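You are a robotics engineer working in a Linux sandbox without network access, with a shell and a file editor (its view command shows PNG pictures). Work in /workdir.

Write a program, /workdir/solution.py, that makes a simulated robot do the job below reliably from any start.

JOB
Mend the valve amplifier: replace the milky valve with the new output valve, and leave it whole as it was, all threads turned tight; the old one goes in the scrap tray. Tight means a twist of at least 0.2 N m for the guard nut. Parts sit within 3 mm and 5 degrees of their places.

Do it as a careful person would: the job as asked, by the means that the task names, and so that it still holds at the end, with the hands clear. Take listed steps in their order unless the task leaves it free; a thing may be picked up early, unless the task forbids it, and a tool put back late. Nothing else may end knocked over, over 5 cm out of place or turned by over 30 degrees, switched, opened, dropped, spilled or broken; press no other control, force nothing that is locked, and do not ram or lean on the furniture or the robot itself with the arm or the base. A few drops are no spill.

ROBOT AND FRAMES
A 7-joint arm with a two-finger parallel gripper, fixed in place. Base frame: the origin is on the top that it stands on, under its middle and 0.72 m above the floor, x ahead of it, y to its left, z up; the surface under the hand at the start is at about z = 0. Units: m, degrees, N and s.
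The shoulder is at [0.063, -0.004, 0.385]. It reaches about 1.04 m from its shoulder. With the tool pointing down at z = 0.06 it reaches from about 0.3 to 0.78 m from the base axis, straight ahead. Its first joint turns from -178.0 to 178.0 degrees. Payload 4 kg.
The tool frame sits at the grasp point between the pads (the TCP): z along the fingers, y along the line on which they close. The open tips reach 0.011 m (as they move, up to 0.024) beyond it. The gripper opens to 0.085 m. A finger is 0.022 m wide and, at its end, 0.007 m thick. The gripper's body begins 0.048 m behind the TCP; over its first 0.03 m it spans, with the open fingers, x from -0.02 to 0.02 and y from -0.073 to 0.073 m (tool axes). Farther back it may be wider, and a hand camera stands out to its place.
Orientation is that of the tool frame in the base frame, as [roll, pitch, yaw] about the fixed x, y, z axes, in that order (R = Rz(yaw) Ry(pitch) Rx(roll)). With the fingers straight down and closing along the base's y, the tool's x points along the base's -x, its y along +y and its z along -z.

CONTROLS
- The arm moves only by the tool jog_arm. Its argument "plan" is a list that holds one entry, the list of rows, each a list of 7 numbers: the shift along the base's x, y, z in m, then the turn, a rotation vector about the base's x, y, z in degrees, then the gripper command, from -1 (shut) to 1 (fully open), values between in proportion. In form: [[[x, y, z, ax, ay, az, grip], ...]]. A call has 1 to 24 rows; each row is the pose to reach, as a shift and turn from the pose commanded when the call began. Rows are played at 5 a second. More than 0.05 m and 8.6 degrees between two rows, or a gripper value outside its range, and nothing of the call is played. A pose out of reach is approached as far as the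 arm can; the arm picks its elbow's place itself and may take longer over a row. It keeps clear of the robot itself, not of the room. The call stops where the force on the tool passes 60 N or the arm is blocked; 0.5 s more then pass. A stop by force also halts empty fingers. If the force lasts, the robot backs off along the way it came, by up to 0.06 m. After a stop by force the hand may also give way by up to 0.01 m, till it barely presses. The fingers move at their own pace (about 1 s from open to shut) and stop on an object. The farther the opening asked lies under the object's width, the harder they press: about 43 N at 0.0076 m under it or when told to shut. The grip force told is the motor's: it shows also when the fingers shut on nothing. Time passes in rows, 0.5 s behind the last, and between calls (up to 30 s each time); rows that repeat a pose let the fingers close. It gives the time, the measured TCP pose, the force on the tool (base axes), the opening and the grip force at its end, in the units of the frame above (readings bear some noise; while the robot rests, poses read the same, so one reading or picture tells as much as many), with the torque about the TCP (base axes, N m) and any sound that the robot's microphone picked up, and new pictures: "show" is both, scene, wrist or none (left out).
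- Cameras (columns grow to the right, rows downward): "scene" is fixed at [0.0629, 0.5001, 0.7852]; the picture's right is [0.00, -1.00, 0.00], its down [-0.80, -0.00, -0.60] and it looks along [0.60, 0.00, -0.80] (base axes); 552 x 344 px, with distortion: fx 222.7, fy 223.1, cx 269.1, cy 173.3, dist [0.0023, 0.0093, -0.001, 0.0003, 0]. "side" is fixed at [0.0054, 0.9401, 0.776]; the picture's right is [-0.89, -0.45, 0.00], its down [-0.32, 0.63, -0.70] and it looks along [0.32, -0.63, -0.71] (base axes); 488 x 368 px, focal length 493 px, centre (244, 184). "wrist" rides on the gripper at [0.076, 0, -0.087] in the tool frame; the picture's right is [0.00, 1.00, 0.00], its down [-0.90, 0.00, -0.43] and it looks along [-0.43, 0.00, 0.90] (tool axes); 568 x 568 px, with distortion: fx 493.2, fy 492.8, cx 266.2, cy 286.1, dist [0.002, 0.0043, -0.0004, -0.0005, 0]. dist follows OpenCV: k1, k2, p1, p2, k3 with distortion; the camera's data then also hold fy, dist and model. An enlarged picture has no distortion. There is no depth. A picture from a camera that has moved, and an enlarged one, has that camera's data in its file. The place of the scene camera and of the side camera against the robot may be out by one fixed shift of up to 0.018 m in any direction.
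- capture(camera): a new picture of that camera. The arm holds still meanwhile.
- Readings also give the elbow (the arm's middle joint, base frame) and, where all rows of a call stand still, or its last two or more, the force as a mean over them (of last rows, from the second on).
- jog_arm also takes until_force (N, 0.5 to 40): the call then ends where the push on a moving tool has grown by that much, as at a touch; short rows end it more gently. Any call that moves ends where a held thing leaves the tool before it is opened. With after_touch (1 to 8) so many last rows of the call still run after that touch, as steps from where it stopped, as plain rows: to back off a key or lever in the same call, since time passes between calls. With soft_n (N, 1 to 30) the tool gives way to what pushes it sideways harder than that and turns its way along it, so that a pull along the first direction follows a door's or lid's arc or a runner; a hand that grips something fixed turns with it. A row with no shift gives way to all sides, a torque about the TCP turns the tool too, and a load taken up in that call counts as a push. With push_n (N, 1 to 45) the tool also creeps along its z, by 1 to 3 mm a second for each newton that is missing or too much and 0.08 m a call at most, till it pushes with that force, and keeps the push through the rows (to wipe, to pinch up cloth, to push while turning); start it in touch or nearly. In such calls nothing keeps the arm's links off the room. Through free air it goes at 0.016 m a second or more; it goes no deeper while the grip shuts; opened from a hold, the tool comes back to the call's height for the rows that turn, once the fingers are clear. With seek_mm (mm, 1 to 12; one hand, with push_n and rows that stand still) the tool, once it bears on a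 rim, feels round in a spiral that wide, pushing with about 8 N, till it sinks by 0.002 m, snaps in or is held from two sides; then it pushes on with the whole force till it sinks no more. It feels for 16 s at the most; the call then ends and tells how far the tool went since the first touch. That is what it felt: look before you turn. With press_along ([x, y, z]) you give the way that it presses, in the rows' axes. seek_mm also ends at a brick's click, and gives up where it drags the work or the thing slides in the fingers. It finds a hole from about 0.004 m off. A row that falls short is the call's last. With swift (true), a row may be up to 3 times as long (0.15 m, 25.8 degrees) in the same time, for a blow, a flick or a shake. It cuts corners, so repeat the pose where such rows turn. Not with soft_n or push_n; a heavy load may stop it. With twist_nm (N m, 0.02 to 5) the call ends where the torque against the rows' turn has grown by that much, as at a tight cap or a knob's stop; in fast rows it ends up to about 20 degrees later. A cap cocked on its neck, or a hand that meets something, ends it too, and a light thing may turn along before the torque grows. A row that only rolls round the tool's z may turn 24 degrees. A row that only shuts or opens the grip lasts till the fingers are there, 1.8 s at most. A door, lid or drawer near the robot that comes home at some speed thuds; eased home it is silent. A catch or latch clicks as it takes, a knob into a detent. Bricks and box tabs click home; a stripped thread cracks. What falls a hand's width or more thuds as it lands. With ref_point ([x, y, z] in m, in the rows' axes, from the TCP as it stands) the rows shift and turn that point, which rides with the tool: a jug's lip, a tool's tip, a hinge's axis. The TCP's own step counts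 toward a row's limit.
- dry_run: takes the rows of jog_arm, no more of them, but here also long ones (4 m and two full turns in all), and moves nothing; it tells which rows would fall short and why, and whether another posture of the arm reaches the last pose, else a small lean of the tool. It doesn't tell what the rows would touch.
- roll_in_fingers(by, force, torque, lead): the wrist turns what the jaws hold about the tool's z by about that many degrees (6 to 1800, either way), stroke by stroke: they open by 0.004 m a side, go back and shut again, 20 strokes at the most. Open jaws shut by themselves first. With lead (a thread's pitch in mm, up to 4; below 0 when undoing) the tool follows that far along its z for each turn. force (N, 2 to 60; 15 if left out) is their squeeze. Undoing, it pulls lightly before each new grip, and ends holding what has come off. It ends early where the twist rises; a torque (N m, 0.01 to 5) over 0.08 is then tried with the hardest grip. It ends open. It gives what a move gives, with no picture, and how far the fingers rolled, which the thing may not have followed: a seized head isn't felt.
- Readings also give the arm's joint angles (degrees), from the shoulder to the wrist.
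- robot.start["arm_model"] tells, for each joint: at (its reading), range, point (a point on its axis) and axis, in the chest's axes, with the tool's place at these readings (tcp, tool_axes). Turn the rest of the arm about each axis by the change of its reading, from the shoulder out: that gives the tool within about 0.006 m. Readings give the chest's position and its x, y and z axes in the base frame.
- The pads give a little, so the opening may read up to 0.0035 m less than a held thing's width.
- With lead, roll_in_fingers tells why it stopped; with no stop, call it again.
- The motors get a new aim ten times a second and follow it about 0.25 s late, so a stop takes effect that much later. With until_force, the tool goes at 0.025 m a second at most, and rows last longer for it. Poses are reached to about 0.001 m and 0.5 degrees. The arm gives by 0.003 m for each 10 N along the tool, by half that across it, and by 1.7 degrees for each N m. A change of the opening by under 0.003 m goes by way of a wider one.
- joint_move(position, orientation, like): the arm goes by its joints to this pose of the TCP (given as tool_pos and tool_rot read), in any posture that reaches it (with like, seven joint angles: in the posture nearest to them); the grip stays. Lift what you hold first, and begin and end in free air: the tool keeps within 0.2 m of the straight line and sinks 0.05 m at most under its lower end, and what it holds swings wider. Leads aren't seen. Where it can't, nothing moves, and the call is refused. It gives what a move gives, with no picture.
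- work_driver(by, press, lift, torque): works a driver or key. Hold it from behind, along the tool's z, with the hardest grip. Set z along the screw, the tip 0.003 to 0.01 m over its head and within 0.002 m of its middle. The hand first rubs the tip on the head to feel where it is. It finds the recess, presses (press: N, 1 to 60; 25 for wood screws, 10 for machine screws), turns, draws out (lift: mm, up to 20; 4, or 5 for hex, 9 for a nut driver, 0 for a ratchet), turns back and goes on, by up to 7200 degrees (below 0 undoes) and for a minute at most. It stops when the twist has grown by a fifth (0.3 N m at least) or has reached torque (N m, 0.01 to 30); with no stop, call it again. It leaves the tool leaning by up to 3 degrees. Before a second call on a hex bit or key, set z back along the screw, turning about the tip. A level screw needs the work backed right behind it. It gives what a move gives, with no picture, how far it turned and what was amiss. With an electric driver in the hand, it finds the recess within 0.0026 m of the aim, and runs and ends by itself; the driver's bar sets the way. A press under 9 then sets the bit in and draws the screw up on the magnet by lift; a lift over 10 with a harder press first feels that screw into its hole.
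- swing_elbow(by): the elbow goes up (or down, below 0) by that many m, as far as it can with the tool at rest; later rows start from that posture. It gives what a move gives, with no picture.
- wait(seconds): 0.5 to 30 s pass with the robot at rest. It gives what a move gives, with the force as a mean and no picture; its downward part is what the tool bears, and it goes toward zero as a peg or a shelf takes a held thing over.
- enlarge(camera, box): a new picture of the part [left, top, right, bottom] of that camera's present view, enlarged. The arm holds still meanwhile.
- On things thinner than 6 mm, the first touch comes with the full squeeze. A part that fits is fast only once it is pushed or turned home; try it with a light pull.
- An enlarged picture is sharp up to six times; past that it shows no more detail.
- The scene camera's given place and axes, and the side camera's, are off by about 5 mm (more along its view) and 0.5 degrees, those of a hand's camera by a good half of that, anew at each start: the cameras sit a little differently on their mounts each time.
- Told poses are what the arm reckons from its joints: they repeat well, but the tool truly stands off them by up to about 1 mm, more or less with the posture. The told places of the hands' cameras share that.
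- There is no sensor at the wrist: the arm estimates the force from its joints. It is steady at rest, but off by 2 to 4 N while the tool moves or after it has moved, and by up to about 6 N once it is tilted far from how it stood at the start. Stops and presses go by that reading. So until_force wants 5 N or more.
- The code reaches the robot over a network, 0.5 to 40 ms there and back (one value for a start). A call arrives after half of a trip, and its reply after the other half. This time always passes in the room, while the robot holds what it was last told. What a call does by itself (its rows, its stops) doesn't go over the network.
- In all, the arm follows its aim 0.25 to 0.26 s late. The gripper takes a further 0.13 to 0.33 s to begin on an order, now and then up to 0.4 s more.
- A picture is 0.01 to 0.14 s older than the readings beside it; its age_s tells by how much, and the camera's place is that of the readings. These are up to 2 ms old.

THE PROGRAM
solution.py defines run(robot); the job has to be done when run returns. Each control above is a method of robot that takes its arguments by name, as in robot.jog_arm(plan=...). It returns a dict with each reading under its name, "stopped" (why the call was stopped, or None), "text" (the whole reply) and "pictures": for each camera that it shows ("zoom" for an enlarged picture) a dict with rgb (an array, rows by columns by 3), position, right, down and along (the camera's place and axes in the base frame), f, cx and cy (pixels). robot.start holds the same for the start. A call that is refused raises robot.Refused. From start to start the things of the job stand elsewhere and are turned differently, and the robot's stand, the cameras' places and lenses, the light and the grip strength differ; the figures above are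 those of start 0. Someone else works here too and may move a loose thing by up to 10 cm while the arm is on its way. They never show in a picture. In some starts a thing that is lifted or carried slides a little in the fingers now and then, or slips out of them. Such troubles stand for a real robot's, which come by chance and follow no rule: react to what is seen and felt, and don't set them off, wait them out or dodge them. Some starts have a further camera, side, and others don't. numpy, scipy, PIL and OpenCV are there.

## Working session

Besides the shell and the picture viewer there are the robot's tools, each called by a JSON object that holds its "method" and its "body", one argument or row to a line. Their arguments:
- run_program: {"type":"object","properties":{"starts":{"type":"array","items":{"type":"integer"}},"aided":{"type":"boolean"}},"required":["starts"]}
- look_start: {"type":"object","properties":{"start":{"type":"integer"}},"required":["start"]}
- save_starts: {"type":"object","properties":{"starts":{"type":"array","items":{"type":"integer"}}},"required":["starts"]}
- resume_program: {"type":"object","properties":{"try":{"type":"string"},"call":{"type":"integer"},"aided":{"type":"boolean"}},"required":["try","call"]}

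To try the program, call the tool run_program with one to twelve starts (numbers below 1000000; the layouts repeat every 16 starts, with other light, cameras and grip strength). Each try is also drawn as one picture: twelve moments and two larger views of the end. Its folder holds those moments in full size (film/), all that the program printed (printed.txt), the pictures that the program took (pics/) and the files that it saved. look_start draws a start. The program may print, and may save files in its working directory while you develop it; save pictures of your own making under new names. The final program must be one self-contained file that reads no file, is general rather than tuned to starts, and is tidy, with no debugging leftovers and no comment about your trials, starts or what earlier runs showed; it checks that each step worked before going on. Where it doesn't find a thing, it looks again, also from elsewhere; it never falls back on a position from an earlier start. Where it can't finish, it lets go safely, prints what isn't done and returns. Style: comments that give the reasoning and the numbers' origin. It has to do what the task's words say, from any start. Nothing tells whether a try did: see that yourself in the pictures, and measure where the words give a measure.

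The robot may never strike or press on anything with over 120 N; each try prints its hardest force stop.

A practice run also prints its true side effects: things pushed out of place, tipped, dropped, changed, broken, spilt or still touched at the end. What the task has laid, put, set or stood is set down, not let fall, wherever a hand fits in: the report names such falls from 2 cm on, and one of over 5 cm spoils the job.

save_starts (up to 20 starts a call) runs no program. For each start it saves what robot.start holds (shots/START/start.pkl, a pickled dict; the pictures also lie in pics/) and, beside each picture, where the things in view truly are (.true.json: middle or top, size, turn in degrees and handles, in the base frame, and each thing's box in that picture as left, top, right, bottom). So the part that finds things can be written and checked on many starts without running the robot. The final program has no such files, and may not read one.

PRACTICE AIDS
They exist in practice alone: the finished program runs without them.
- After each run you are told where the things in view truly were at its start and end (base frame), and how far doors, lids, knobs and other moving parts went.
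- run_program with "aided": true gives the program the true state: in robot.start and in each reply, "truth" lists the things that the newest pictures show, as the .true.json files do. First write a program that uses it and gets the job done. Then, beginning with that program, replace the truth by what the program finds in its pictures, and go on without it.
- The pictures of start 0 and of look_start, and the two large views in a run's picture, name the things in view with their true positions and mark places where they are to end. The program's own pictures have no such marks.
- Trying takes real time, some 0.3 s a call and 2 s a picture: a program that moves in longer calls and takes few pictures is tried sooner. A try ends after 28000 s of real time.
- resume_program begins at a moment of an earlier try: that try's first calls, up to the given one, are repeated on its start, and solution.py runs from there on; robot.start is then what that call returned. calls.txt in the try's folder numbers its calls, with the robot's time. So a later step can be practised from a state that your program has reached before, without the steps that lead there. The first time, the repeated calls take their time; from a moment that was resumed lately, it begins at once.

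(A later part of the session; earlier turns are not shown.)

```bash
cd /workdir && cat src/p6_job.py
```

```text
# ---------------------------------------------------------------- handling any part

class Bench:
    """Finds the amplifier, and finds, picks up and lays down loose parts about it."""

    def __init__(self, robot):
        self.hand = Hand(robot)
        self.amp = np.eye(4)
        self.front = None  # a picture of the table in front of the board

    def settle_amplifier(self, amp):
        self.amp = amp
        self.hand.solids.update(bench_solids(amp))

    def views_of_room(self):
        """The pictures of the start, then pictures from high over the table all round."""
        yield [View(picture) for picture in self.hand.robot.start["pictures"].values()]
        for side in (0, 45, -45, 80, -90):
            try:
                self.hand.travel(downward(0.5 * level(side) + 0.5 * Z, side))
            except Failure:
                continue
            yield [self.hand.look(), View(self.hand.robot.capture(camera="scene")["pictures"]["scene"])]

    def locate_amplifier(self):
        """Find it roughly, then exactly by its guard.  Seeing the guard from three sides also
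        tells how the hand camera sits on its mount."""
        hand = self.hand
        for views in self.views_of_room():
            score, amp = max(map(spot_amplifier, views), key=lambda found: found[0])
            if score < 0.45:
                continue
            self.settle_amplifier(amp)
            view = hand.look_down_on(place(amp, GUARD_TOP * Z), 0.32)
            if view is None:
                continue
            places = place(amp, patch((-0.05, 0.05), (-0.05, 0.05), GUARD_TOP, 0.004))
            score, guard = spot_guard(view, places, azimuth(amp[:3, 0]) + np.arange(-8, 9, 2), True)
            if score < 0.6:
                continue
            self.settle_amplifier(shifted(guard, -GUARD_TOP * Z))
            views = [view]
            for side in azimuth(guard[:3, 0]) + np.array([90, 180, 270]):
                tool = downward(guard[:3, 3] + 0.105 * Z + 0.02 * level(side), side)
                if hand.easiest([(0, tool)], FULL_OPENING) is not None:
                    hand.travel(tool)
                    views.append(hand.look())
            guard, mount, share = fit(
                views, [-view.yellowness() for view in views], guard_outline, guard,
                (0.005, 0.005, 0, 0, 0, 1), (0.005, 0.004, 0.003, 0.002, 0.0012, 0.001),
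                mount_spread=(0.003, 0.003, 0.004, 0.4, 0.4, 0.4))
            if share > 0.5:
                hand.mount = mount
                self.settle_amplifier(shifted(guard, -GUARD_TOP * Z))
                return
        raise Failure("the amplifier is nowhere to be seen")

    def resting_places(self, centre, radius, floors):
        """A grid of points round a centre, each on whichever of these floors lies under it."""
        points = patch(*np.add.outer(centre[:2], [-radius, radius]), 0, 0.006)
        for solid in (self.hand.solids[name] for name in floors if name in self.hand.solids):
            over = solid.distances(points * [1, 1, 0] + (solid.top - 0.001) * Z) < 0
            points[over, 2] = np.maximum(points[over, 2], solid.top)
        return points

    def survey(self, near, floors, but=()):
        """Pictures from above a point, then from ever farther round it, with the other known
        things left out; with each, the resting places that it shows, the nearest first."""
        for centre in near * [1, 1, 0] + np.vstack([np.zeros(3), 0.15 * ring(6), 0.35 * ring(10)]):
            view = self.hand.look_down_on(centre)
            if view is None:
                continue
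            for name, solid in self.hand.solids.items():
                if name not in (*floors, *but) and solid.top < 0.2:
                    view.hide(solid.corners())
            for radius in (0.03, 0.15):
                places = self.resting_places(centre, radius, floors)
                yield view, places[view.lookup(view.clear, view.pixels(places))[1]]

    def find(self, part):
        for view, places in self.survey(part.near, part.floors, (part.name,)):
            score, seen = part.spot(view, places + part.rest * Z)
            if score > part.sure:
                return self.settle(part, seen)
        raise Failure(f"the {part.name} is nowhere to be seen")

    def settle(self, part, at):
        """Note where a part lies."""
        part.pose = at
        part.near = part.centre()
        self.hand.solids[part.name] = part.solid()

    def close_on(self, part, opening=SHUT):
        """Shut the fingers on a part.  Raises Lost, with them open, unless they read its width."""
        hand = self.hand
        hand.grip(opening)
        if not part.widths[0] < hand.width < part.widths[1]:
            hand.grip(part.opening)
            raise Lost(f"the fingers missed the {part.name}")
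        # The pads draw it into the plane midway between them.
        x, _, z, origin = (inverse(hand.tool) @ part.pose)[:3].T
        across = np.cross(Y, z)
        hand.held = frame(origin * [1, 0, 1], z * [1, 0, 1], across if across @ x > 0 else -across)
        hand.part = part
        hand.solids.pop(part.name, None)

    def open_hand(self, at):
        """Let go of the part held, which rests at this pose."""
        hand = self.hand
        part, hand.part = hand.part, None
        self.settle(part, at)
        hand.grip(part.opening)

    def rise(self):
        """Go straight up out of a tight place."""
        if self.hand.feel(shifted(self.hand.aim, HOVER * Z), force=15, stride=0.005) > 0.01:
            raise Failure("the hand is caught")

    def reach_for(self, part, grasp):
        """Come down on a grasp and shut the fingers.  Raises Lost if the part isn't there."""
        if self.hand.feel(grasp) > 0.004:
            raise Lost(f"the fingers landed on something by the {part.name}")
        self.close_on(part)

    def pick_up(self, part):
        """Look for a part where it lay, else wherever it has got to, and lift it."""
        hand = self.hand
        if np.linalg.norm((part.near - part.centre())[:2]) > 0.04:
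            self.find(part)
        for _ in range(6):
            grasp = hand.easiest(part.grasps(), part.opening, but=(part.name,))
            if grasp is None:
                self.nudge(part)
            else:
                hand.travel(shifted(grasp, HOVER * Z))
                hand.grip(part.opening)
                seen = part.sight(hand)
                if seen is not None:
                    grasp = seen @ inverse(part.pose) @ grasp
                    self.settle(part, seen)
                    if hand.easiest([(0, grasp)], part.opening, 0, (part.name,)) is None:
                        continue
                    hand.glide(shifted(grasp, HOVER * Z))
                    self.reach_for(part, grasp)
                    return self.rise()
            self.find(part)
        raise Failure(f"the fingers can't get at the {part.name}")

    def nudge(self, part):
        raise Failure(f"the fingers can't get at the {part.name}")

    def set_down(self, tool):
        """Lower the part held until it rests, and let go.  Tells whether the place was free."""
        hand = self.hand
        hand.travel(shifted(tool, HOVER * Z))
        free = hand.feel(shifted(tool, -0.02 * Z)) < 0.02 + 0.015
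        if free:
            self.open_hand(tool @ hand.held)
        self.rise()
        return free

    def park(self):
        """Lay the part held on bare table in front of the board, well away from the rest."""
        hand, part = self.hand, self.hand.part
        wanted = place(self.amp, part.parking)
        image = self.front.unblackness()
        least = np.median(image) - 0.7  # shade takes off up to 0.4, a thing or the floor over 1
        choices = []
        for point in place(self.amp, patch((-0.32, 0.12), (-0.32, -0.14), 0, 0.02)):
            for yaw in part.yaws(azimuth(self.amp[:3, 0]), hand.outward(wanted)):
                lying = part.lying(point, yaw)
                values, clear = self.front.lookup(image, self.front.pixels(place(lying, 1.2 * part.skin)))
                if clear.all() and values.min() > least and hand.clearance(lying, part.skin, ("table",)) > 0.025:
                    choices.append((1000 * np.linalg.norm(point - wanted), lying @ inverse(hand.held)))
        for _ in range(4):
            tool = hand.easiest(choices, part.opening, least=0.015)
            if tool is None:
                break
            if self.set_down(tool):
                return
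            choices = [c for c in choices if np.linalg.norm(gap(c[1], tool)[0]) > 0.06]
        raise Failure(f"there is no free place for the {part.name}")

    def persist(self, *attempts):
        """Do the first of these; each time a part is lost, get clear and go on with the last."""
        for attempt in attempts[:-1] + attempts[-1:] * 8:
            try:
                return attempt()
            except Lost as trouble:
                print(f"{trouble}; trying again")
                self.rise()
        raise Failure("it keeps going wrong")


# ---------------------------------------------------------------- the job

STROKE = 180  # a nut is turned this far at a time, to keep the elbow in


class Job(Bench):
    """The steps of the repair."""

    def take_stock(self):
        """Find all that the job needs before anything is taken apart."""
        self.locate_amplifier()
        self.seats = [self.amp @ pose((x, 0, GUARD_TOP + NUT_HEIGHT)) for x in STUDS_X]
        self.nuts = [Nut(f"nut {k + 1}", seat) for k, seat in enumerate(self.seats)]
        self.guard = Guard("guard", self.amp @ pose(GUARD_TOP * Z))
        for part in (*self.nuts, self.guard):
            self.settle(part, part.pose)
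        self.hand.solids.update(tray_solids(self.amp @ pose((*TRAY_AT, 0))))
        self.new = Valve("new valve", self.amp @ pose((*STAND_AT, 0)))  # the search begins here
        self.find(self.new)
        self.front = self.hand.look_down_on(place(self.amp, (-0.1, -0.19, 0)), 0.42)
        if self.front is None:
            raise Failure("the table in front of the amplifier is out of reach")

    # ---- nuts

    def over_stud(self, seat, turn):
        """Bring the hand over a stud, turned this far from the middle of its range.  Gives the
        tool's pose for a nut that is fully home."""
        hand = self.hand
        tool = downward(seat[:3, 3] + Nut.grip_height * Z, hand.outward(seat[:3, 3]))
        hand.travel(shifted(tool, HOVER * Z))
        hand.spin(turn)
        return turned(tool, turn * Z)

    def nut_holds(self):
        """Pull lightly on the nut held.  If it isn't on its thread, it comes 12 mm up."""
        before = self.hand.aim
        if self.hand.feel(shifted(before, 0.012 * Z), force=6, stride=0.002) < 0.006:
            return False
        self.hand.move(before)
        return True

    def unscrew(self, k):
        hand, nut = self.hand, self.nuts[k]
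        hand.grip(nut.opening)
        self.reach_for(nut, self.over_stud(self.seats[k], -STROKE / 2))
        for turns in np.arange(1, 2 * NUT_TURNS * 360 / STROKE) * STROKE / 360:
            hand.spin(STROKE, NUT_PITCH * STROKE / 360)
            if turns >= NUT_TURNS - 0.5 and not self.nut_holds():
                return
            self.open_hand(shifted(self.seats[k], turns * NUT_PITCH * Z))
            hand.spin(-STROKE)
            self.close_on(nut)
        raise Failure(f"the {nut.name} doesn't come off")

    def take_off_nut(self, k):
        self.persist(lambda: (self.unscrew(k), self.rise(), self.park()),
                     lambda: (self.pick_up(self.nuts[k]), self.park()))

    def start_nut(self, k):
        """Set the nut held on its stud and give it a first stroke.  Tells whether it took."""
        hand = self.hand
        self.over_stud(self.seats[k], STROKE / 2)
        entry = shifted(self.seats[k], NUT_TURNS * NUT_PITCH * Z)
        tool = shifted(hand.aim, entry[:3, 3] - (hand.aim @ hand.held)[:3, 3])
        # It drops onto the stud from up to 1 mm off; it is least sure to be central along the pads.
        for offset in 0.0013 * np.array([(0, 0), (1, 0), (-1, 0), (0, 1), (0, -1), (2, 0), (-2, 0)]):
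            hand.glide(shifted(tool @ pose((*offset, 0)), 0.01 * Z))
            hand.feel(shifted(tool @ pose((*offset, 0)), -0.008 * Z), force=6, stride=0.002)
            hand.move(shifted(hand.aim, -0.0015 * Z))  # the arm gives: this presses with 5 N
            hand.spin(-STROKE, -NUT_PITCH * STROKE / 360)
            hand.move(shifted(hand.aim, 0.0015 * Z))
            if self.nut_holds():
                return True
            hand.spin(STROKE)
        return False

    def screw_on(self, k):
        hand, nut = self.hand, self.nuts[k]
        self.pick_up(nut)
        if not self.start_nut(k):
            self.rise()
            self.park()
            raise Lost(f"the {nut.name} didn't take on its thread")
        # All but the last turn is run down with a light grip, which can't strip the thread.
        for left in np.arange(NUT_TURNS - STROKE / 360, 1, -STROKE / 360):
            self.open_hand(shifted(self.seats[k], left * NUT_PITCH * Z))
            hand.spin(STROKE, nut.pose[2, 3] + nut.grip_height - hand.aim[2, 3])
            self.close_on(nut, 0.02)
            hand.spin(-STROKE, -NUT_PITCH * STROKE / 360)
        self.open_hand(self.seats[k])
        hand.spin(STROKE / 2)
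        # The torque reading may be 0.15 N m out, so twice the 0.2 N m that counts as tight is asked.
        for _ in range(3):
            reply = hand.note(hand.robot.roll_in_fingers(by=720, force=20, torque=0.4, lead=1000 * NUT_PITCH))
            hand.aim, hand.opening = hand.tool, hand.width
            if reply["stopped"]:
                break
        else:
            raise Failure(f"the {nut.name} doesn't get tight")
        self.rise()

    def put_on_nut(self, k):
        self.persist(lambda: self.screw_on(k))

    # ---- guard

    def lift_guard(self):
        """Lift it off the studs, noting its place as the camera sees it from the grasp."""
        hand, guard = self.hand, self.guard
        grasp = hand.easiest(guard.grasps(), guard.opening, but=(guard.name,))
        if grasp is None:
            raise Failure("the guard is out of reach")
        hand.grip(guard.opening)
        hand.travel(shifted(grasp, HOVER * Z))
        self.reach_for(guard, grasp)
        hand.held = guard.measure(hand)
        self.home = hand.tool @ hand.held
        self.rise()

    def take_off_guard(self):
        self.persist(lambda: (self.lift_guard(), self.park()),
                     lambda: (self.pick_up(self.guard), self.park()))

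    def lower_guard(self):
        hand, guard = self.hand, self.guard
        self.pick_up(guard)
        ends = [(0, T @ inverse(hand.held)) for T in (self.home, turned(self.home, 180 * Z))]
        home = hand.easiest(ends, guard.opening) @ hand.held
        hand.travel(shifted(home @ inverse(hand.held), HOVER * Z))
        for _ in range(6):
            hand.held = guard.measure(hand)
            tool = home @ inverse(hand.held)
            hand.glide(shifted(tool, 0.02 * Z))
            # On the studs' tips it stands 8 mm or more too high.
            if hand.feel(shifted(tool, -0.005 * Z)) > 0.005 + 0.003:
                hand.seek(0.003, 10)
            if hand.tool[2, 3] < tool[2, 3] + 0.003:
                self.open_hand(home)
                return self.rise()
            hand.glide(shifted(hand.aim, 0.015 * Z))
        self.park()
        raise Lost("the guard didn't go over its studs")

    def put_on_guard(self):
        self.persist(self.lower_guard)

    # ---- valves

    def domes(self):
        """How light the top of what stands in each socket is, against the guard-free chassis."""
        view = self.hand.look_down_on(place(self.amp, (VALVE_SEAT + VALVE_LENGTH) * Z), 0.2)
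        if view is None:
            raise Failure("the valves can't be seen")
        top = patch((-0.007, 0.007), (-0.007, 0.007), VALVE_SEAT + VALVE_LENGTH - 0.002, 0.001)
        return {x: np.median(view.lookup(view.light(), view.pixels(place(self.amp, top + x * X)))[0])
                for x in SOCKETS_X}

    def find_milky_valve(self):
        """A sound valve has a dark mirror in its dome; where air has got in, that turns white."""
        domes = self.domes()
        self.socket = max(domes, key=domes.get)
        if domes[self.socket] < sorted(domes.values())[1] + 0.3:
            raise Failure("no valve looks milky")
        self.old = Valve("milky valve", self.amp @ pose((self.socket, 0, VALVE_SEAT), 90 * Z))

    def at_socket(self, held):
        """The tool's pose with a valve, held so, home in the socket; None if there is no room.
        The hand comes from the front, between the other two valves."""
        seats = [(abs(yaw - 90), self.amp @ pose((self.socket, 0, VALVE_SEAT), yaw * Z) @ inverse(held))
                 for yaw in range(80, 101, 5)]
        return self.hand.easiest(seats, Valve.opening, 0.001, (("socket", self.socket),))

    def pull_valve(self):
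        hand = self.hand
        grasp = self.at_socket(inverse(Valve.grasp(70)))
        if grasp is None:
            raise Failure("the milky valve is out of reach")
        hand.grip(Valve.opening)
        hand.travel(shifted(grasp, (HOVER + 0.02) * Z))
        self.reach_for(self.old, grasp)
        hand.move(shifted(hand.aim, 0.025 * Z), 0.002, until_force=35)  # it takes some 12 N
        if hand.tool[2, 3] < grasp[2, 3] + 0.015:
            raise Failure("the milky valve doesn't come out")
        self.rise()

    def find_tray(self):
        rims = [name for name in tray_solids(self.amp) if name != "tray"]
        near = self.hand.solids["tray"].middle[:3, 3]
        for view, places in self.survey(near, FLOORS, (*rims, self.old.name)):
            score, tray = spot_tray(view, places * [1, 1, 0])
            if score > 0.7:
                self.tray = tray
                return self.hand.solids.update(tray_solids(tray))
        raise Failure("the scrap tray is nowhere to be seen")

    def lay_in_tray(self):
        hand, valve = self.hand, self.old
        middle = place(self.tray, TRAY_FLOOR * Z)
        lyings = [valve.lying(middle, yaw) for yaw in range(0, 360, 15)]
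        choices = [(0, T @ inverse(hand.held)) for T in lyings
                   if hand.clearance(T, valve.skin, FLOORS) > 0.006]
        tool = hand.easiest(choices, valve.opening)
        if tool is None or not self.set_down(tool):
            self.park()
            raise Lost("the milky valve didn't go into the tray")
        self.find_tray()
        self.find(valve)
        if (np.abs(place(inverse(self.tray), valve.centre())[:2]) > TRAY_HALF).any():
            raise Lost("the milky valve isn't in the tray")

    def scrap_milky_valve(self):
        self.find_milky_valve()
        self.find_tray()
        self.persist(lambda: (self.pull_valve(), self.lay_in_tray()),
                     lambda: (self.pick_up(self.old), self.lay_in_tray()))

    def plug_in(self):
        hand, valve = self.hand, self.new
        self.pick_up(valve)
        hand.held = valve.measure(hand)
        tool = self.at_socket(hand.held)
        if tool is None or hand.width > 2 * GLASS_RADIUS + 0.001:
            self.park()
            raise Lost("the new valve has to be gripped another way")
        hand.travel(shifted(tool, (HOVER + 0.02) * Z))
        hand.glide(shifted(tool, HOVER * Z))
        hand.heard = ""
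        # On top of the socket it stands 12 mm high; in it, 4 mm, till some 13 N snap it home.
        if hand.feel(shifted(tool, -0.005 * Z)) > 0.005 + 0.008:
            hand.seek(0.006, 20)
        if "snap" not in hand.heard:
            hand.move(shifted(hand.aim, -0.012 * Z), 0.001, until_force=22)
        if "snap" not in hand.heard:
            self.rise()
            self.park()
            raise Lost("the new valve didn't snap into its socket")
        hand.move(shifted(hand.aim, (hand.tool[2, 3] - hand.aim[2, 3]) * Z))
        self.open_hand(tool @ hand.held)
        del hand.solids[valve.name]
        self.rise()

    def fit_new_valve(self):
        self.persist(self.plug_in)

    # ---- the whole

    def withdraw(self):
        """Leave the hand high over the amplifier, clear of everything."""
        self.hand.look_down_on(place(self.amp, GUARD_TOP * Z), 0.32)

    def steps(self):
        return [("find the amplifier and the new valve", self.take_stock),
                ("take off the first nut", lambda: self.take_off_nut(0)),
                ("take off the second nut", lambda: self.take_off_nut(1)),
                ("take off the guard", self.take_off_guard),
                ("put the milky valve in the scrap tray", self.scrap_milky_valve),
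                ("plug in the new valve", self.fit_new_valve),
                ("put the guard back", self.put_on_guard),
                ("tighten the second nut", lambda: self.put_on_nut(1)),
                ("tighten the first nut", lambda: self.put_on_nut(0)),
                ("withdraw", self.withdraw)]


def run(robot):
    job = Job(robot)
    for name, step in job.steps():
        step()
```

```bash
cd /workdir && cat dev/mk.py dev/wrap.py dev/main.py dev/mock.py dev/lib.py dev/lay.py; ls runs; ls shots
```

```text
#!/usr/bin/env python3
# mk.py [final] | [run=DIR first=K] [last=K] [skip=a,b] [extra=file]
import sys,glob,base64,pickle
a=dict(x.split('=') if '=' in x else (x,1) for x in sys.argv[1:])
s=''.join(open(f).read() for f in sorted(glob.glob('/workdir/src/p*.py')))
if 'final' not in a:
    s+=open('/workdir/dev/wrap.py').read()+'\n'+open('/workdir/dev/main.py').read()
    if 'run' in a:
        b=open(f"/workdir/runs/{a['run']}/state{a['first']}.pk",'rb').read()
        s+=f"\nSTATE={base64.b64encode(b)!r}\nFIRST={a['first']}\n"; print('resume at call',pickle.loads(b)['ncall'])
    if 'last' in a: s+=f"\nLAST={a['last']}\n"
    if 'skip' in a: s+=f"\nSKIP=({a['skip']},)\n"
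    if 'extra' in a: s+='\n'+open(a['extra']).read()
open('/workdir/solution.py','w').write(s)
compile(s,'solution.py','exec'); print(len(s.splitlines()),'lines')
# ---- dev wrapper
import pickle as _pk, base64 as _b64, time as _time
np.set_printoptions(precision=2,suppress=True,linewidth=220)
class Spy:
    def __init__(s,r):
        s.r=r; s.start=r.start; s.Refused=r.Refused; s.n=0; s.t=r.start.get('time',0); s.log=open('log.txt','w'); s.last=r.start; s.truth=r.start.get('truth'); s.tag=''; s.k=0
    def __getattr__(s,name):
        f=getattr(s.r,name)
        def call(**kw):
            s.n+=1
            try: rep=f(**kw)
            except s.Refused as e:
                print(s.n,name,'REFUSED',e,file=s.log,flush=True); raise
            if rep.get('truth') is not None: s.truth=rep['truth']
            if 'tool_pos' in rep:
                s.last=rep; s.t=rep.get('time',s.t)
                a={k:v for k,v in kw.items() if k not in('plan','position','orientation','like')}
                if 'plan' in kw: a['n']=len(kw['plan'][0]); e=kw['plan'][0][-1]; a['end']=[round(x*1000,1) for x in e[:3]]+[round(x,1) for x in e[3:6]]+[round((e[6]+1)*42.6)]
                if 'like' in kw: a['like']=[round(x) for x in kw['like']]
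                extra=[l for l in rep['text'].split('\n') if not l.startswith(('time','tool_','ft_','moment','gripper','finger_','joint ang','elbow','chest','joints allow','mean force'))]
                print(s.n,name[:5],'t%.0f'%s.t,str(a).replace("'",'').replace(', ',','),'|',*[str(x).replace(', ',',') for x in ([round(v*1000,1) for v in rep['tool_pos']],rep['tool_rot'],'F',rep.get('mean force',rep['ft_force']),'Mz',rep['moment'][2],'w',rep['gripper_width'],rep['finger_force'],[round(x) for x in rep['joint angles']])],' '.join(extra),file=s.log,flush=True)
            if name in('capture','enlarge'):
                for p in rep['pictures'].values():
                    d=dict(p); d['rgb']=cv2.imencode('.png',p['rgb'],[cv2.IMWRITE_PNG_COMPRESSION,1])[1].tobytes()
                    d.update(tool_pos=s.last['tool_pos'],tool_rot=s.last['tool_rot'],width=s.last['gripper_width'],truth=rep.get('truth'),tag=s.tag,mount=s.mount(),lens=s.hand.lens[:3,3])
                    _pk.dump(d,open('v%03d.pkl'%s.n,'wb'))
                print(s.n,name,s.tag,file=s.log,flush=True)
            return rep
        return call
    def say(s,*a):
        print(f'[{s.n} t{s.t:.0f}]',*a); print('#',*a,file=s.log,flush=True)
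    def T(s,name,near=None):
        c=[t for t in s.truth or [] if t['name']==name]
        if near is not None: c.sort(key=lambda t:np.linalg.norm(np.array(t['centre'])-near))
        return c[0] if c else None
def mm(a,b):
    d,r=gap(a,b); return np.r_[d*1000,r]
STATE=None; FIRST=0; LAST=99; SKIP=()
def _trace(cls,names,r):
    import functools
    for n in names:
        f=getattr(cls,n)
        def g(*a,_f=f,_n=n,**k):
            old=r.tag; r.tag=_n
            if not _n in('spot','sight','measure','feel','domes'): r.note('>',_n,*[getattr(x,'name','') for x in a[1:2]])
            try: out=_f(*a,**k)
            finally: r.tag=old
            if _n=='spot': r.note('spot',a[0].name,'%.2f'%out[0],len(a[2]),_err(r,a[0],out[1]))
            if _n=='sight': r.note('sight',a[0].name,None if out is None else (mm(a[0].pose,out),_err(r,a[0],out)))
            if _n=='measure': r.note('measure',a[0].name,mm(np.eye(4),inverse(a[1].held)@out),_err(r,a[0],a[1].tool@out))
            if _n=='feel': r.note('feel short %.1f'%(out*1000))
            if _n=='domes': r.note('domes',out)
            return out
        setattr(cls,n,g)
def _err(r,part,T):
    c=place(T,part.middle); t=r.T({'nut':'guard nut','gua':'valve guard','new':'new output valve','mil':'milky valve'}[part.name[:3]],c)
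    return '' if t is None else 'true-est %s tilt %s'%((np.array(t['centre'])-c)*1000,t['tilt'])
def run(robot):
    import traceback
    r=Spy(robot); r.note=lambda *a:print('#',*a,file=r.log,flush=True)
    if STATE: job=_pk.loads(_b64.b64decode(STATE)); job=_load(job); job.hand.robot=r; r.n=job.ncall
    else: job=Job(r)
    r.hand=job.hand; r.mount=lambda:job.hand.mount
    for cls in (Nut,Guard,Valve): _trace(cls,['spot','sight','measure'],r)
    _trace(Hand,['feel','seek'],r); _trace(Job,['find','pick_up','park','set_down','nudge','start_nut','find_tray','domes','locate_amplifier'],r)
    t0=_time.process_time()
    for k,(name,step) in enumerate(job.steps()):
        if k<FIRST or k>LAST or k in SKIP: continue
        job.hand.robot=None; job.ncall=r.n; _pk.dump(_dump(job),open('state%d.pk'%k,'wb')); job.hand.robot=r
        r.note('=====',k,name,'call',r.n)
        try: step()
        except Exception as e:
            r.say('FAILED',name,repr(e)); traceback.print_exc(file=r.log); return
    r.say('done; cpu %.0f'%(_time.process_time()-t0))
def _dump(o,memo=None):
    memo={} if memo is None else memo
    if type(o).__name__ in('Job','Hand','Chain','Solid','View','Nut','Guard','Valve'):
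        if id(o) not in memo:
            memo[id(o)]=d={'__c':type(o).__name__}
            for k,v in vars(o).items(): d[k]=v.astype(np.uint8) if k=='rgb' else _dump(v,memo)
        return memo[id(o)]
    if isinstance(o,dict): return {k:_dump(v,memo) for k,v in o.items()}
    if isinstance(o,list): return [_dump(v,memo) for v in o]
    return o
def _load(o,memo=None):
    memo={} if memo is None else memo
    if isinstance(o,dict) and '__c' in o:
        if id(o) not in memo:
            c=globals()[o['__c']]; memo[id(o)]=x=c.__new__(c)
            for k,v in o.items():
                if k!='__c': setattr(x,k,v.astype(np.float32) if k=='rgb' else _load(v,memo))
        return memo[id(o)]
    if isinstance(o,dict): return {k:_load(v,memo) for k,v in o.items()}
    if isinstance(o,list): return [_load(v,memo) for v in o]
    return o
# planning-only test: no physics, no pictures
exec(open('/workdir/dev/lib.py').read())
class Robot:
    class Refused(Exception): pass
    def __init__(s,start):
        s.start=start; s.ch=Chain(start); s.q=np.array(start['joint angles']); s.t=0; s.w=0.085; s.hand=None; s.minroom=(1,''); s.n=0
        s.T=pose(start['tool_pos'],Rotation.from_euler('xyz',start['tool_rot'],degrees=True).as_rotvec(degrees=True)); s.tag=''; s.grab=0; s.qmax=0
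    def rep(s,stop=None,**k):
        s.n+=1
        return dict(tool_pos=s.T[:3,3],tool_rot=Rotation.from_matrix(s.T[:3,:3]).as_euler('xyz',degrees=True),gripper_width=s.w,stopped=stop,text='',**{'joint angles':s.q},**k)
    def jog_arm(s,plan,**o):
        T0=s.T; rows=plan[0]
        for r in rows:
            T=shifted(turned(T0,r[3:6]),r[:3]); q=s.ch.follow(s.q,T)
            if q is None: print('   OUT OF REACH',s.tag,T[:3,3],s.q); raise Failure('reach')
            s.q=q; s.T=T; s.t+=0.2; s.w=max((r[6]+1)/2*FULL_OPENING,s.grab)
        s.minroom=min(s.minroom,(s.hand.arm_clearance(s.q),s.tag)); s.t+=0.5+(0.8 if len(rows)==1 else 0)
        return s.rep(heard='snap')
    def joint_move(s,position,orientation,like):
        s.t+=1+np.abs(np.array(like)-s.q).max()/40
        s.T=pose(position,Rotation.from_euler('xyz',orientation,degrees=True).as_rotvec(degrees=True)); s.q=np.array(like); return s.rep()
    def roll_in_fingers(s,**k): s.t+=45; return s.rep('the twist at the wrist rose to the torque asked for')
class FakeView:
    clear=None
    def __init__(s,cam): s.cam=cam
    def unblackness(s): return np.ones(3)
    def pixels(s,p): return p
    def lookup(s,im,p): return np.ones(len(p)),np.ones(len(p),bool)
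class MHand(Hand):
    def look(s,*a): return FakeView(s.tool)
    def feel(s,target,force=7,stride=0.003):
        if target[2,3]<s.aim[2,3] and s.part is not None:
            s.move(shifted(s.aim,-min(HOVER,s.aim[2,3]-target[2,3])*Z),stride); return 0.0
        s.move(target,stride); return 0.0
class MJob(Job):
    def __init__(s,robot,amp,truth):
        s.hand=MHand(robot); robot.hand=s.hand; s.true=truth; s.amp=amp; s.pulls=0; s.notes=[]
    def locate_amplifier(s): s.settle_amplifier(s.amp); assert s.hand.look_down_on(place(s.amp,GUARD_TOP*Z),0.32)
    def find(s,part):
        T=s.true.get(part.name,part.pose); c=place(T,part.middle)
        if s.hand.look_down_on(c*[1,1,0]) is None: s.notes.append('noview '+part.name)
        s.settle(part,T); s.true.pop(part.name,None)
    def find_tray(s):
        s.tray=s.true.get('tray',s.amp@pose((*TRAY_AT,0))); s.hand.solids.update(tray_solids(s.tray))
        if s.hand.look_down_on(s.tray[:3,3]) is None: s.notes.append('noview tray')
    def domes(s):
        assert s.hand.look_down_on(place(s.amp,0.155*Z),0.2); return {x:5.0*(x==s.true.get('socket',0)) for x in SOCKETS_X}
    def close_on(s,part,*a):
        s.hand.robot.grab={Nut:0.025,Guard:0.05,Valve:0.0285}[type(part)]; Job.close_on(s,part,*a)
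        if isinstance(part,Valve):
            h=s.hand.held; p=place(inverse(h),[0,0,0.012]); s.notes.append('%s lean %.0f along %.0f str %.0f'%(part.name[:3],np.degrees(np.arccos(-h[2,2])),p[2]*1000,s.hand.chain.strain(s.hand.joints)))
            if p[2]<0.045: s.hand.robot.grab=s.hand.width=0.032
    def nut_holds(s): return s.hand.robot.tag.startswith('tight')
    def set_down(s,*a):
        p=s.hand.part; r=Job.set_down(s,*a); s.notes.append('%s@%s'%(p.name[:3],np.round(place(inverse(s.amp),p.centre())[:2],2))); return r
for c in (Nut,Guard,Valve):
    c.sight=lambda s,h:s.pose; c.measure=lambda s,h:h.held
def setup(k):
    st,T=layout(k); g=T['valve guard']; amp=pose([*g['centre'][:2],0],[0,0,g['yaw']]); n=T['new output valve']
    ax=level(n['yaw']-90+DIRS.get(k,0)); true={'new valve':frame(np.array(n['centre'])-ax*0.0445,ax,-Z)}
    return st,amp,true
DIRS={}
def trial(st,amp,true,only=None):
    r=Robot(st); j=MJob(r,amp,true); t=time.time(); out='ok'
    for i,(name,step) in enumerate(j.steps()):
        r.tag=name
        try: step()
        except Failure as e: out='FAIL %s: %s'%(name,e); break
        if only and i>=only: break
    return j,'%s t%.0f n%d cpu%.0f room %.0f %s'%(out,r.t,r.n,time.time()-t,r.minroom[0]*1000,' '.join(j.notes))
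if __name__=='__main__':
    for k in map(int,sys.argv[1:]):
        for d in (0,180):
            DIRS[k]=d; print(k,d,trial(*setup(k))[1],flush=True)
import sys,time,glob,pickle,json; sys.path.insert(0,'/workdir/dev')
from lay import layout
exec(''.join(open(f).read() for f in sorted(glob.glob('/workdir/src/p*.py'))))
np.set_printoptions(precision=2,suppress=True,linewidth=200)
def overlay(view,outline,T,mount=np.eye(4),up=2,gain=1.5,crop=30):
    im=cv2.resize(np.clip(view.rgb[...,::-1]*gain,0,255).astype(np.uint8),None,fx=up,fy=up,interpolation=cv2.INTER_CUBIC)
    if T is None: return im
    M=inverse(view.camera@mount)@T
    px=view.project(place(M,outline(inverse(M)[:3,3])[0]))
    ok=view.lookup(view.clear,px)[1]
    for p,o in zip(px,ok): cv2.circle(im,tuple(np.round(((p+0.5)*up-0.5)*16).astype(int).tolist()),12,(0,255,0) if o else (255,0,255),-1,cv2.LINE_AA,4)
    if crop:
        lo=np.maximum((px.min(0)-crop)*up,0).astype(int); hi=((px.max(0)+crop)*up).astype(int)
        if (hi>lo+10).all() and lo[0]<im.shape[1]-10 and lo[1]<im.shape[0]-10: im=im[lo[1]:hi[1],lo[0]:hi[0]]
    return im
def tile(ims,cols,size,path='/tmp/m.png',labels=None):
    out=np.zeros((size[1]*((len(ims)+cols-1)//cols),size[0]*cols,3),np.uint8)
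    for k,im in enumerate(ims):
        s=min(size[0]/im.shape[1],size[1]/im.shape[0]); im=cv2.resize(im,None,fx=s,fy=s,interpolation=cv2.INTER_AREA)[:size[1],:size[0]].copy()
        if labels: cv2.putText(im,str(labels[k]),(2,12),0,0.42,(0,255,255),1)
        y,x=k//cols*size[1],k%cols*size[0]; out[y:y+im.shape[0],x:x+im.shape[1]]=im
    cv2.imwrite(path,out)
def mm(a,b):
    d,r=gap(a,b); return np.r_[d*1000,r]
def load(path,mount=None):
    d=pickle.load(open(path,'rb')); d['rgb']=cv2.imdecode(np.frombuffer(d['rgb'],np.uint8),1)
    tool=pose(d['tool_pos'],Rotation.from_euler('xyz',d['tool_rot'],degrees=True).as_rotvec(degrees=True))
    d['position']=place(tool,d.get('lens',[0.0763,0,-0.0867]))
    v=View(d,mount if mount is not None else d['mount'] if d.get('mount') is not None else np.eye(4)); v.d=d; v.tag=d['tag']
    v.tool=pose(d['tool_pos'],Rotation.from_euler('xyz',d['tool_rot'],degrees=True).as_rotvec(degrees=True)); v.width=d['width']
    hide_fingers(v,v.tool,v.width); return v
def tr(v,name,near=None):
    c=[t for t in v.d['truth'] or [] if t['name']==name]
    if near is not None: c.sort(key=lambda t:np.linalg.norm(np.array(t['centre'])-near))
    return c[0] if c else None
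def views(run,tag=None):
    out=[]
    for f in sorted(glob.glob(f'/workdir/runs/{run}/v[0-9]*.pkl')):
        t=pickle.load(open(f,'rb'))['tag']
        if tag is None or t.startswith(tag): v=load(f); v.name=f.split('runs/')[1][:-4]; out.append(v)
    return out
import pickle,json,numpy as np,glob
def layout(k):
    s=pickle.load(open(f'/workdir/shots/{k}/start.pkl','rb'))
    T={}
    for f in glob.glob(f'/workdir/shots/{k}/pics/*.true.json'):
        j=json.load(open(f))
        for t in (j if isinstance(j,list) else j['things']): T.setdefault(t['name'],t)
    return s,T
if __name__=='__main__':
  for k in range(16):
    s,T=layout(k)
    g=T['valve guard']; a=np.radians(g['yaw']); R=np.array([[np.cos(a),-np.sin(a),0],[np.sin(a),np.cos(a),0],[0,0,1]])
    f=lambda p:np.round((np.array(p)-[*g['centre'][:2],0])@R,3).tolist()
    h=lambda n:f(T[n]['centre']) if n in T else None
    n=T['new output valve']
    print(k,g['centre'],g['yaw'],'new',f(n['centre']),round(n['yaw']-g['yaw']),n['tilt'],'tray',h('scrap tray'),'sh',f([0.06,0,0])[:2],'cam',f(s['pictures']['scene']['position']),f(s['pictures']['side']['position']) if 'side' in s['pictures'] else None,'tcp',f(s['tool_pos']))
002_start10
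003_start0
004_start0
005_start0
006_start0
007_start0
008_start0
009_start0
009_start13
009_start2
009_start6
010_start0
010_start2
010_start6
011_start0
012_start0
013_start0
013_start4
014_start0
015_start0
016_start1
016_start10
016_start11
016_start12
016_start2
016_start3
016_start4
016_start5
016_start6
016_start7
016_start8
016_start9
017_start0
0
1
10
11
12
13
14
15
2
3
4
5
6
7
8
9
```

```bash
cd /workdir && ls runs/017_start0 | head -50; grep '^#' runs/017_start0/log.txt | head -80; python3 dev/lay.py
```

```text
calls.txt
film
film.png
log.txt
pics
printed.txt
solution.py
state0.pk
state1.pk
state2.pk
state3.pk
state4.pk
state5.pk
state6.pk
state7.pk
state8.pk
state9.pk
v005.pkl
v008.pkl
v011.pkl
v015.pkl
v020.pkl
v023.pkl
v161.pkl
v176.pkl
v179.pkl
v208.pkl
v211.pkl
v216.pkl
v221.pkl
v225.pkl
v230.pkl
v248.pkl
v253.pkl
v259.pkl
v268.pkl
v277.pkl
v337.pkl
v398.pkl
# ===== 0 find the amplifier and the new valve call 0
# > locate_amplifier
# > find new valve
# spot new valve 0.39 74 true-est [79.06 50.59  0.5 ] tilt 92
# spot new valve 0.86 1996 true-est [-0.7 -0.2  0.5] tilt 92
# ===== 1 take off the first nut call 23
# feel short -0.3
# feel short 11.9
# feel short 0.0
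# feel short -0.4
# > park
# > set_down 
# feel short 21.2
# feel short -0.4
# ===== 2 take off the second nut call 85
# feel short 0.1
# feel short 11.9
# feel short 11.6
# feel short -0.3
# feel short -0.6
# > park
# > set_down 
# feel short 21.3
# feel short -0.1
# ===== 3 take off the guard call 155
# feel short -0.7
# measure guard [-0.87 -0.24 -0.33 -0.03 -0.48  0.08] true-est [-0.55 -0.89  0.83] tilt 0
# feel short -0.5
# > park
# > set_down 
# feel short 19.7
# feel short -0.2
# ===== 4 put the milky valve in the scrap tray call 170
# domes {0.0: np.float32(5.566343), 0.056: np.float32(3.5854762), -0.056: np.float32(3.8264956)}
# > find_tray
# feel short -0.4
# feel short -0.3
# > set_down 
# feel short 20.1
# feel short 0.1
# > find_tray
# > find milky valve
# spot milky valve 0.81 132 true-est [-0.77  2.2  -0.5 ] tilt 91
# ===== 5 plug in the new valve call 211
# > pick_up new valve
# sight new valve None
# > find new valve
# spot new valve 0.84 132 true-est [-0.92  0.21  0.5 ] tilt 92
# sight new valve (array([-0.67,  0.11,  0.  ,  0.  ,  0.  ,  0.  ]), 'true-est [-0.25  0.1   0.5 ] tilt 92')
# feel short 0.1
# feel short -0.2
# measure new valve [ 0.    0.   -0.49  0.   -0.    0.  ] true-est [ 0.38 -1.03  0.43] tilt 92
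# feel short 9.2
# feel short 0.2
# ===== 6 put the guard back call 242
# > pick_up guard
# sight guard None
# > find guard
# spot guard 0.48 132 true-est [  1.03 -83.66   0.5 ] tilt 0
# spot guard 0.72 2299 true-est [-1.63 -0.66  0.5 ] tilt 0
# sight guard (array([-1.98,  0.26, -0.38, -0.16,  0.1 , -0.55]), 'true-est [ 0.36 -0.9   0.88] tilt 0')
# feel short -0.0
# feel short -0.3
# measure guard [-0.79 -0.24  0.01 -0.01 -0.03 -0.03] true-est [-0.33 -0.22  0.46] tilt 0
# feel short 5.0
# feel short -0.5
# ===== 7 tighten the second nut call 273
# > pick_up nut 2
# sight nut 2 (array([0.24, 1.47, 0.  , 0.  , 0.  , 0.  ]), 'true-est [-0.87 -2.16 -0.8 ] tilt 0')
# feel short -0.3
# feel short -0.3
# > start_nut 
# feel short 9.5
# feel short 12.2
# feel short -0.2
# ===== 8 tighten the first nut call 333
# > pick_up nut 1
# sight nut 1 (array([-0.11,  1.56,  0.  ,  0.  ,  0.  ,  0.  ]), 'true-est [-0.43 -1.85 -0.67] tilt 0')
# feel short -0.8
# feel short 0.2
0 [0.29, 0.39, 0.158] -90.0 new [-0.245, 0.091, 0.025] 118 92 tray [0.222, 0.025, 0.023] sh [0.39, -0.23] cam [-0.11, -0.227, 0.785] [-0.55, -0.285, 0.776] tcp [0.065, 0.146, 0.376]
1 [0.552, 0.212, 0.158] -135.0 new [-0.249, 0.076, 0.025] 298 92 tray None sh [0.498, -0.198] cam [0.052, -0.647, 0.792] [-0.749, -0.645, 0.859] tcp [0.172, 0.035, 0.463]
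2 [0.481, 0.141, 0.158] -135.0 new [-0.242, 0.091, 0.024] 224 91 tray [0.221, 0.025, 0.023] sh [0.397, -0.198] cam [-0.057, -0.65, 0.786] [-0.612, -0.45, 1.126] tcp [0.034, -0.025, 0.388]
3 [0.552, 0.141, 0.158] -135.0 new [-0.194, -0.094, 0.025] 226 92 tray [0.222, 0.024, 0.023] sh [0.448, -0.248] cam [-0.007, -0.479, 0.627] [0.489, -0.427, 0.868] tcp [0.031, -0.038, 0.396]
4 [0.516, 0.106, 0.158] -135.0 new [-0.21, -0.069, 0.024] 41 91 tray [0.222, 0.025, 0.023] sh [0.397, -0.247] cam [-0.066, -0.702, 0.789] [-0.74, -0.563, 0.97] tcp [0.155, 0.055, 0.396]
5 [0.516, 0.106, 0.158] -135.0 new [-0.235, 0.038, 0.025] -43 92 tray [0.222, 0.025, 0.023] sh [0.397, -0.247] cam [0.063, -0.591, 0.636] [-0.702, -0.389, 1.083] tcp [0.11, 0.082, 0.42]
6 [0.29, 0.49, 0.158] -90.0 new [-0.279, -0.034, 0.023] 81 90 tray None sh [0.49, -0.23] cam [-0.152, -0.238, 0.782] [-0.848, -0.587, 0.859] tcp [0.122, -0.213, 0.465]
7 [0.29, 0.39, 0.158] -90.0 new [-0.247, 0.063, 0.025] -16 92 tray [0.222, 0.025, 0.023] sh [0.39, -0.23] cam [-0.099, -0.238, 0.784] [-0.554, -0.413, 0.715] tcp [0.146, 0.196, 0.394]
8 [0.446, 0.106, 0.158] -135.0 new [-0.238, 0.067, 0.024] 9 91 tray [0.223, 0.025, 0.023] sh [0.348, -0.198] cam [-0.108, -0.647, 0.632] [-0.65, -0.694, 0.909] tcp [0.096, 0.217, 0.364]
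9 [0.481, 0.141, 0.158] -135.0 new [-0.227, -0.087, 0.024] 250 91 tray [0.221, 0.025, 0.023] sh [0.397, -0.198] cam [-0.061, -0.645, 0.636] [-0.588, -0.444, 0.669] tcp [0.072, 0.035, 0.421]
10 [0.29, 0.49, 0.158] -90.0 new [-0.256, -0.055, 0.024] -51 91 tray None sh [0.49, -0.23] cam [-0.004, 0.107, 0.782] [-0.482, -0.404, 0.839] tcp [0.031, -0.198, 0.416]
11 [0.516, 0.177, 0.158] -135.0 new [-0.267, 0.063, 0.025] 166 92 tray None sh [0.448, -0.197] cam [-0.006, -0.647, 0.789] [-0.413, -0.41, 0.825] tcp [0.001, -0.087, 0.423]
12 [0.552, 0.141, 0.158] -135.0 new [-0.193, -0.059, 0.024] 302 91 tray None sh [0.448, -0.248] cam [-0.007, -0.694, 0.636] [-0.811, -0.468, 1.002] tcp [0.031, -0.262, 0.38]
13 [0.446, 0.106, 0.158] -135.0 new [-0.257, 0.058, 0.025] 299 92 tray [0.223, 0.025, 0.023] sh [0.348, -0.198] cam [-0.107, -0.426, 0.629] [0.365, -0.305, 0.893] tcp [0.067, 0.086, 0.391]
14 [0.481, 0.071, 0.158] -135.0 new [-0.194, 0.103, 0.025] -20 92 tray None sh [0.348, -0.247] cam [-0.106, -0.701, 0.626] [-0.406, -0.323, 0.89] tcp [-0.139, -0.283, 0.368]
15 [0.587, 0.177, 0.158] -135.0 new [-0.164, 0.008, 0.025] 1 92 tray [0.222, 0.025, 0.023] sh [0.498, -0.247] cam [0.153, -0.589, 0.634] [-0.695, -0.657, 0.835] tcp [0.168, -0.019, 0.452]
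```

View /workdir/runs/017_start0/film.png

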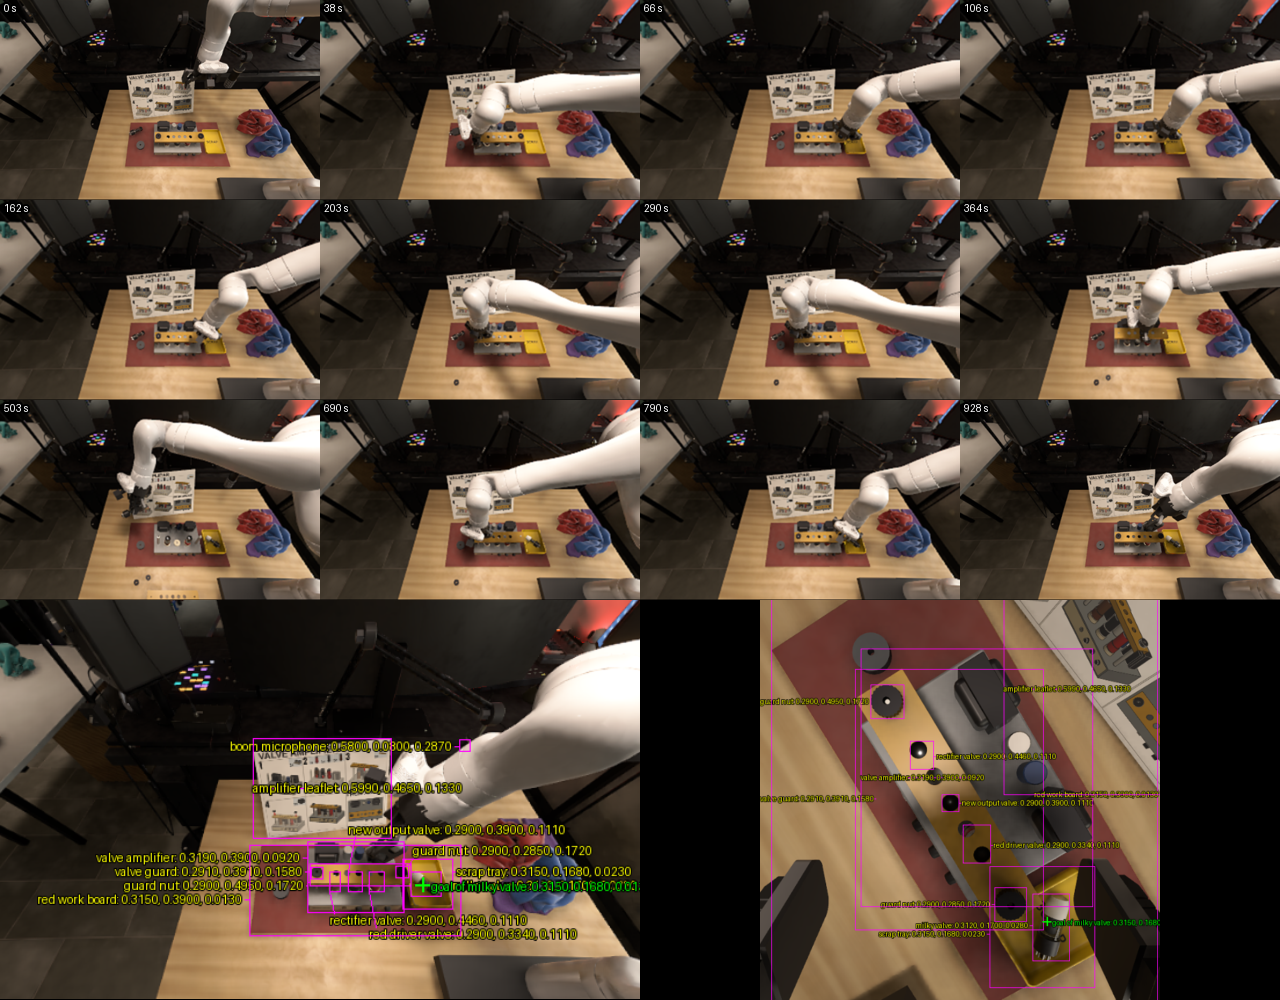

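```bash
cd /workdir && (python3 dev/mock.py 0 3 4 5 > /tmp/a.txt 2>&1 & python3 dev/mock.py 11 14 15 1 > /tmp/b.txt 2>&1; wait; cat /tmp/a.txt /tmp/b.txt)
```

```text
0 0 ok t771 n310 cpu27 room 39 nut@[-0.22 -0.18] nut@[-0.16 -0.16] gua@[ 0.02 -0.18] mil lean 70 along 57 str 48 mil@[0.22 0.03] new lean 70 along 57 str 16
0 180 FAIL plug in the new valve: there is no clear way for the arm t387 n175 cpu26 room 45 nut@[-0.22 -0.18] nut@[-0.16 -0.16] gua@[ 0.02 -0.18] mil lean 70 along 57 str 48 mil@[0.22 0.03] new lean 80 along 57 str 41
3 0 FAIL plug in the new valve: there is no clear way for the arm t387 n176 cpu21 room 63 nut@[-0.24 -0.18] nut@[-0.2  -0.22] gua@[-0.02 -0.18] mil lean 70 along 57 str 26 mil@[0.22 0.02] new lean 80 along 56 str 84
3 180 ok t767 n309 cpu22 room 63 nut@[-0.24 -0.18] nut@[-0.2  -0.22] gua@[-0.02 -0.18] mil lean 70 along 57 str 26 mil@[0.22 0.02] new lean 70 along 57 str 23
4 0 FAIL find the amplifier and the new valve: there is no clear way for the arm t0 n0 cpu1 room 1000 
4 180 FAIL find the amplifier and the new valve: there is no clear way for the arm t0 n0 cpu1 room 1000 
the new valve has to be gripped another way; trying again
5 0 ok t822 n336 cpu31 room 68 nut@[-0.22 -0.18] nut@[-0.28 -0.18] gua@[-0.02 -0.18] mil lean 70 along 57 str 25 mil@[0.22 0.03] new lean 90 along 22 str 7 new@[-0.12 -0.28] new lean 70 along 57 str 24
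5 180 FAIL plug in the new valve: there is no clear way for the arm t392 n178 cpu19 room 68 nut@[-0.22 -0.18] nut@[-0.28 -0.18] gua@[-0.02 -0.18] mil lean 70 along 57 str 25 mil@[0.22 0.03] new lean 60 along 62 str 44
11 0 FAIL plug in the new valve: there is no clear way for the arm t372 n169 cpu22 room 40 nut@[-0.22 -0.18] nut@[-0.16 -0.18] gua@[ 0.02 -0.18] mil lean 70 along 57 str 24 mil@[0.22 0.02] new lean 80 along 57 str 57
11 180 ok t764 n308 cpu26 room 40 nut@[-0.22 -0.18] nut@[-0.16 -0.18] gua@[ 0.02 -0.18] mil lean 70 along 57 str 24 mil@[0.22 0.02] new lean 70 along 59 str 26
14 0 ok t777 n314 cpu28 room 88 nut@[-0.22 -0.18] nut@[-0.28 -0.18] gua@[-0.04 -0.18] mil lean 70 along 57 str 24 mil@[0.22 0.02] new lean 70 along 57 str 19
14 180 FAIL plug in the new valve: there is no clear way for the arm t381 n173 cpu24 room 88 nut@[-0.22 -0.18] nut@[-0.28 -0.18] gua@[-0.04 -0.18] mil lean 70 along 57 str 24 mil@[0.22 0.02] new lean 80 along 57 str 69
15 0 FAIL plug in the new valve: the fingers can't get at the new valve t358 n161 cpu17 room 105 nut@[-0.2  -0.18] nut@[-0.14 -0.18] gua@[ 0.04 -0.18] mil lean 70 along 57 str 26 mil@[0.22 0.02]
15 180 FAIL plug in the new valve: the fingers can't get at the new valve t358 n161 cpu17 room 105 nut@[-0.2  -0.18] nut@[-0.14 -0.18] gua@[ 0.04 -0.18] mil lean 70 along 57 str 26 mil@[0.22 0.02]
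the new valve has to be gripped another way; trying again
1 0 ok t813 n333 cpu37 room 86 nut@[-0.2  -0.18] nut@[-0.14 -0.18] gua@[ 0.04 -0.18] mil lean 70 along 57 str 24 mil@[0.22 0.02] new lean 120 along 41 str 18 new@[-0.12 -0.28] new lean 70 along 57 str 20
1 180 ok t768 n309 cpu23 room 97 nut@[-0.2  -0.18] nut@[-0.14 -0.18] gua@[ 0.04 -0.18] mil lean 70 along 57 str 24 mil@[0.22 0.02] new lean 70 along 59 str 12
```

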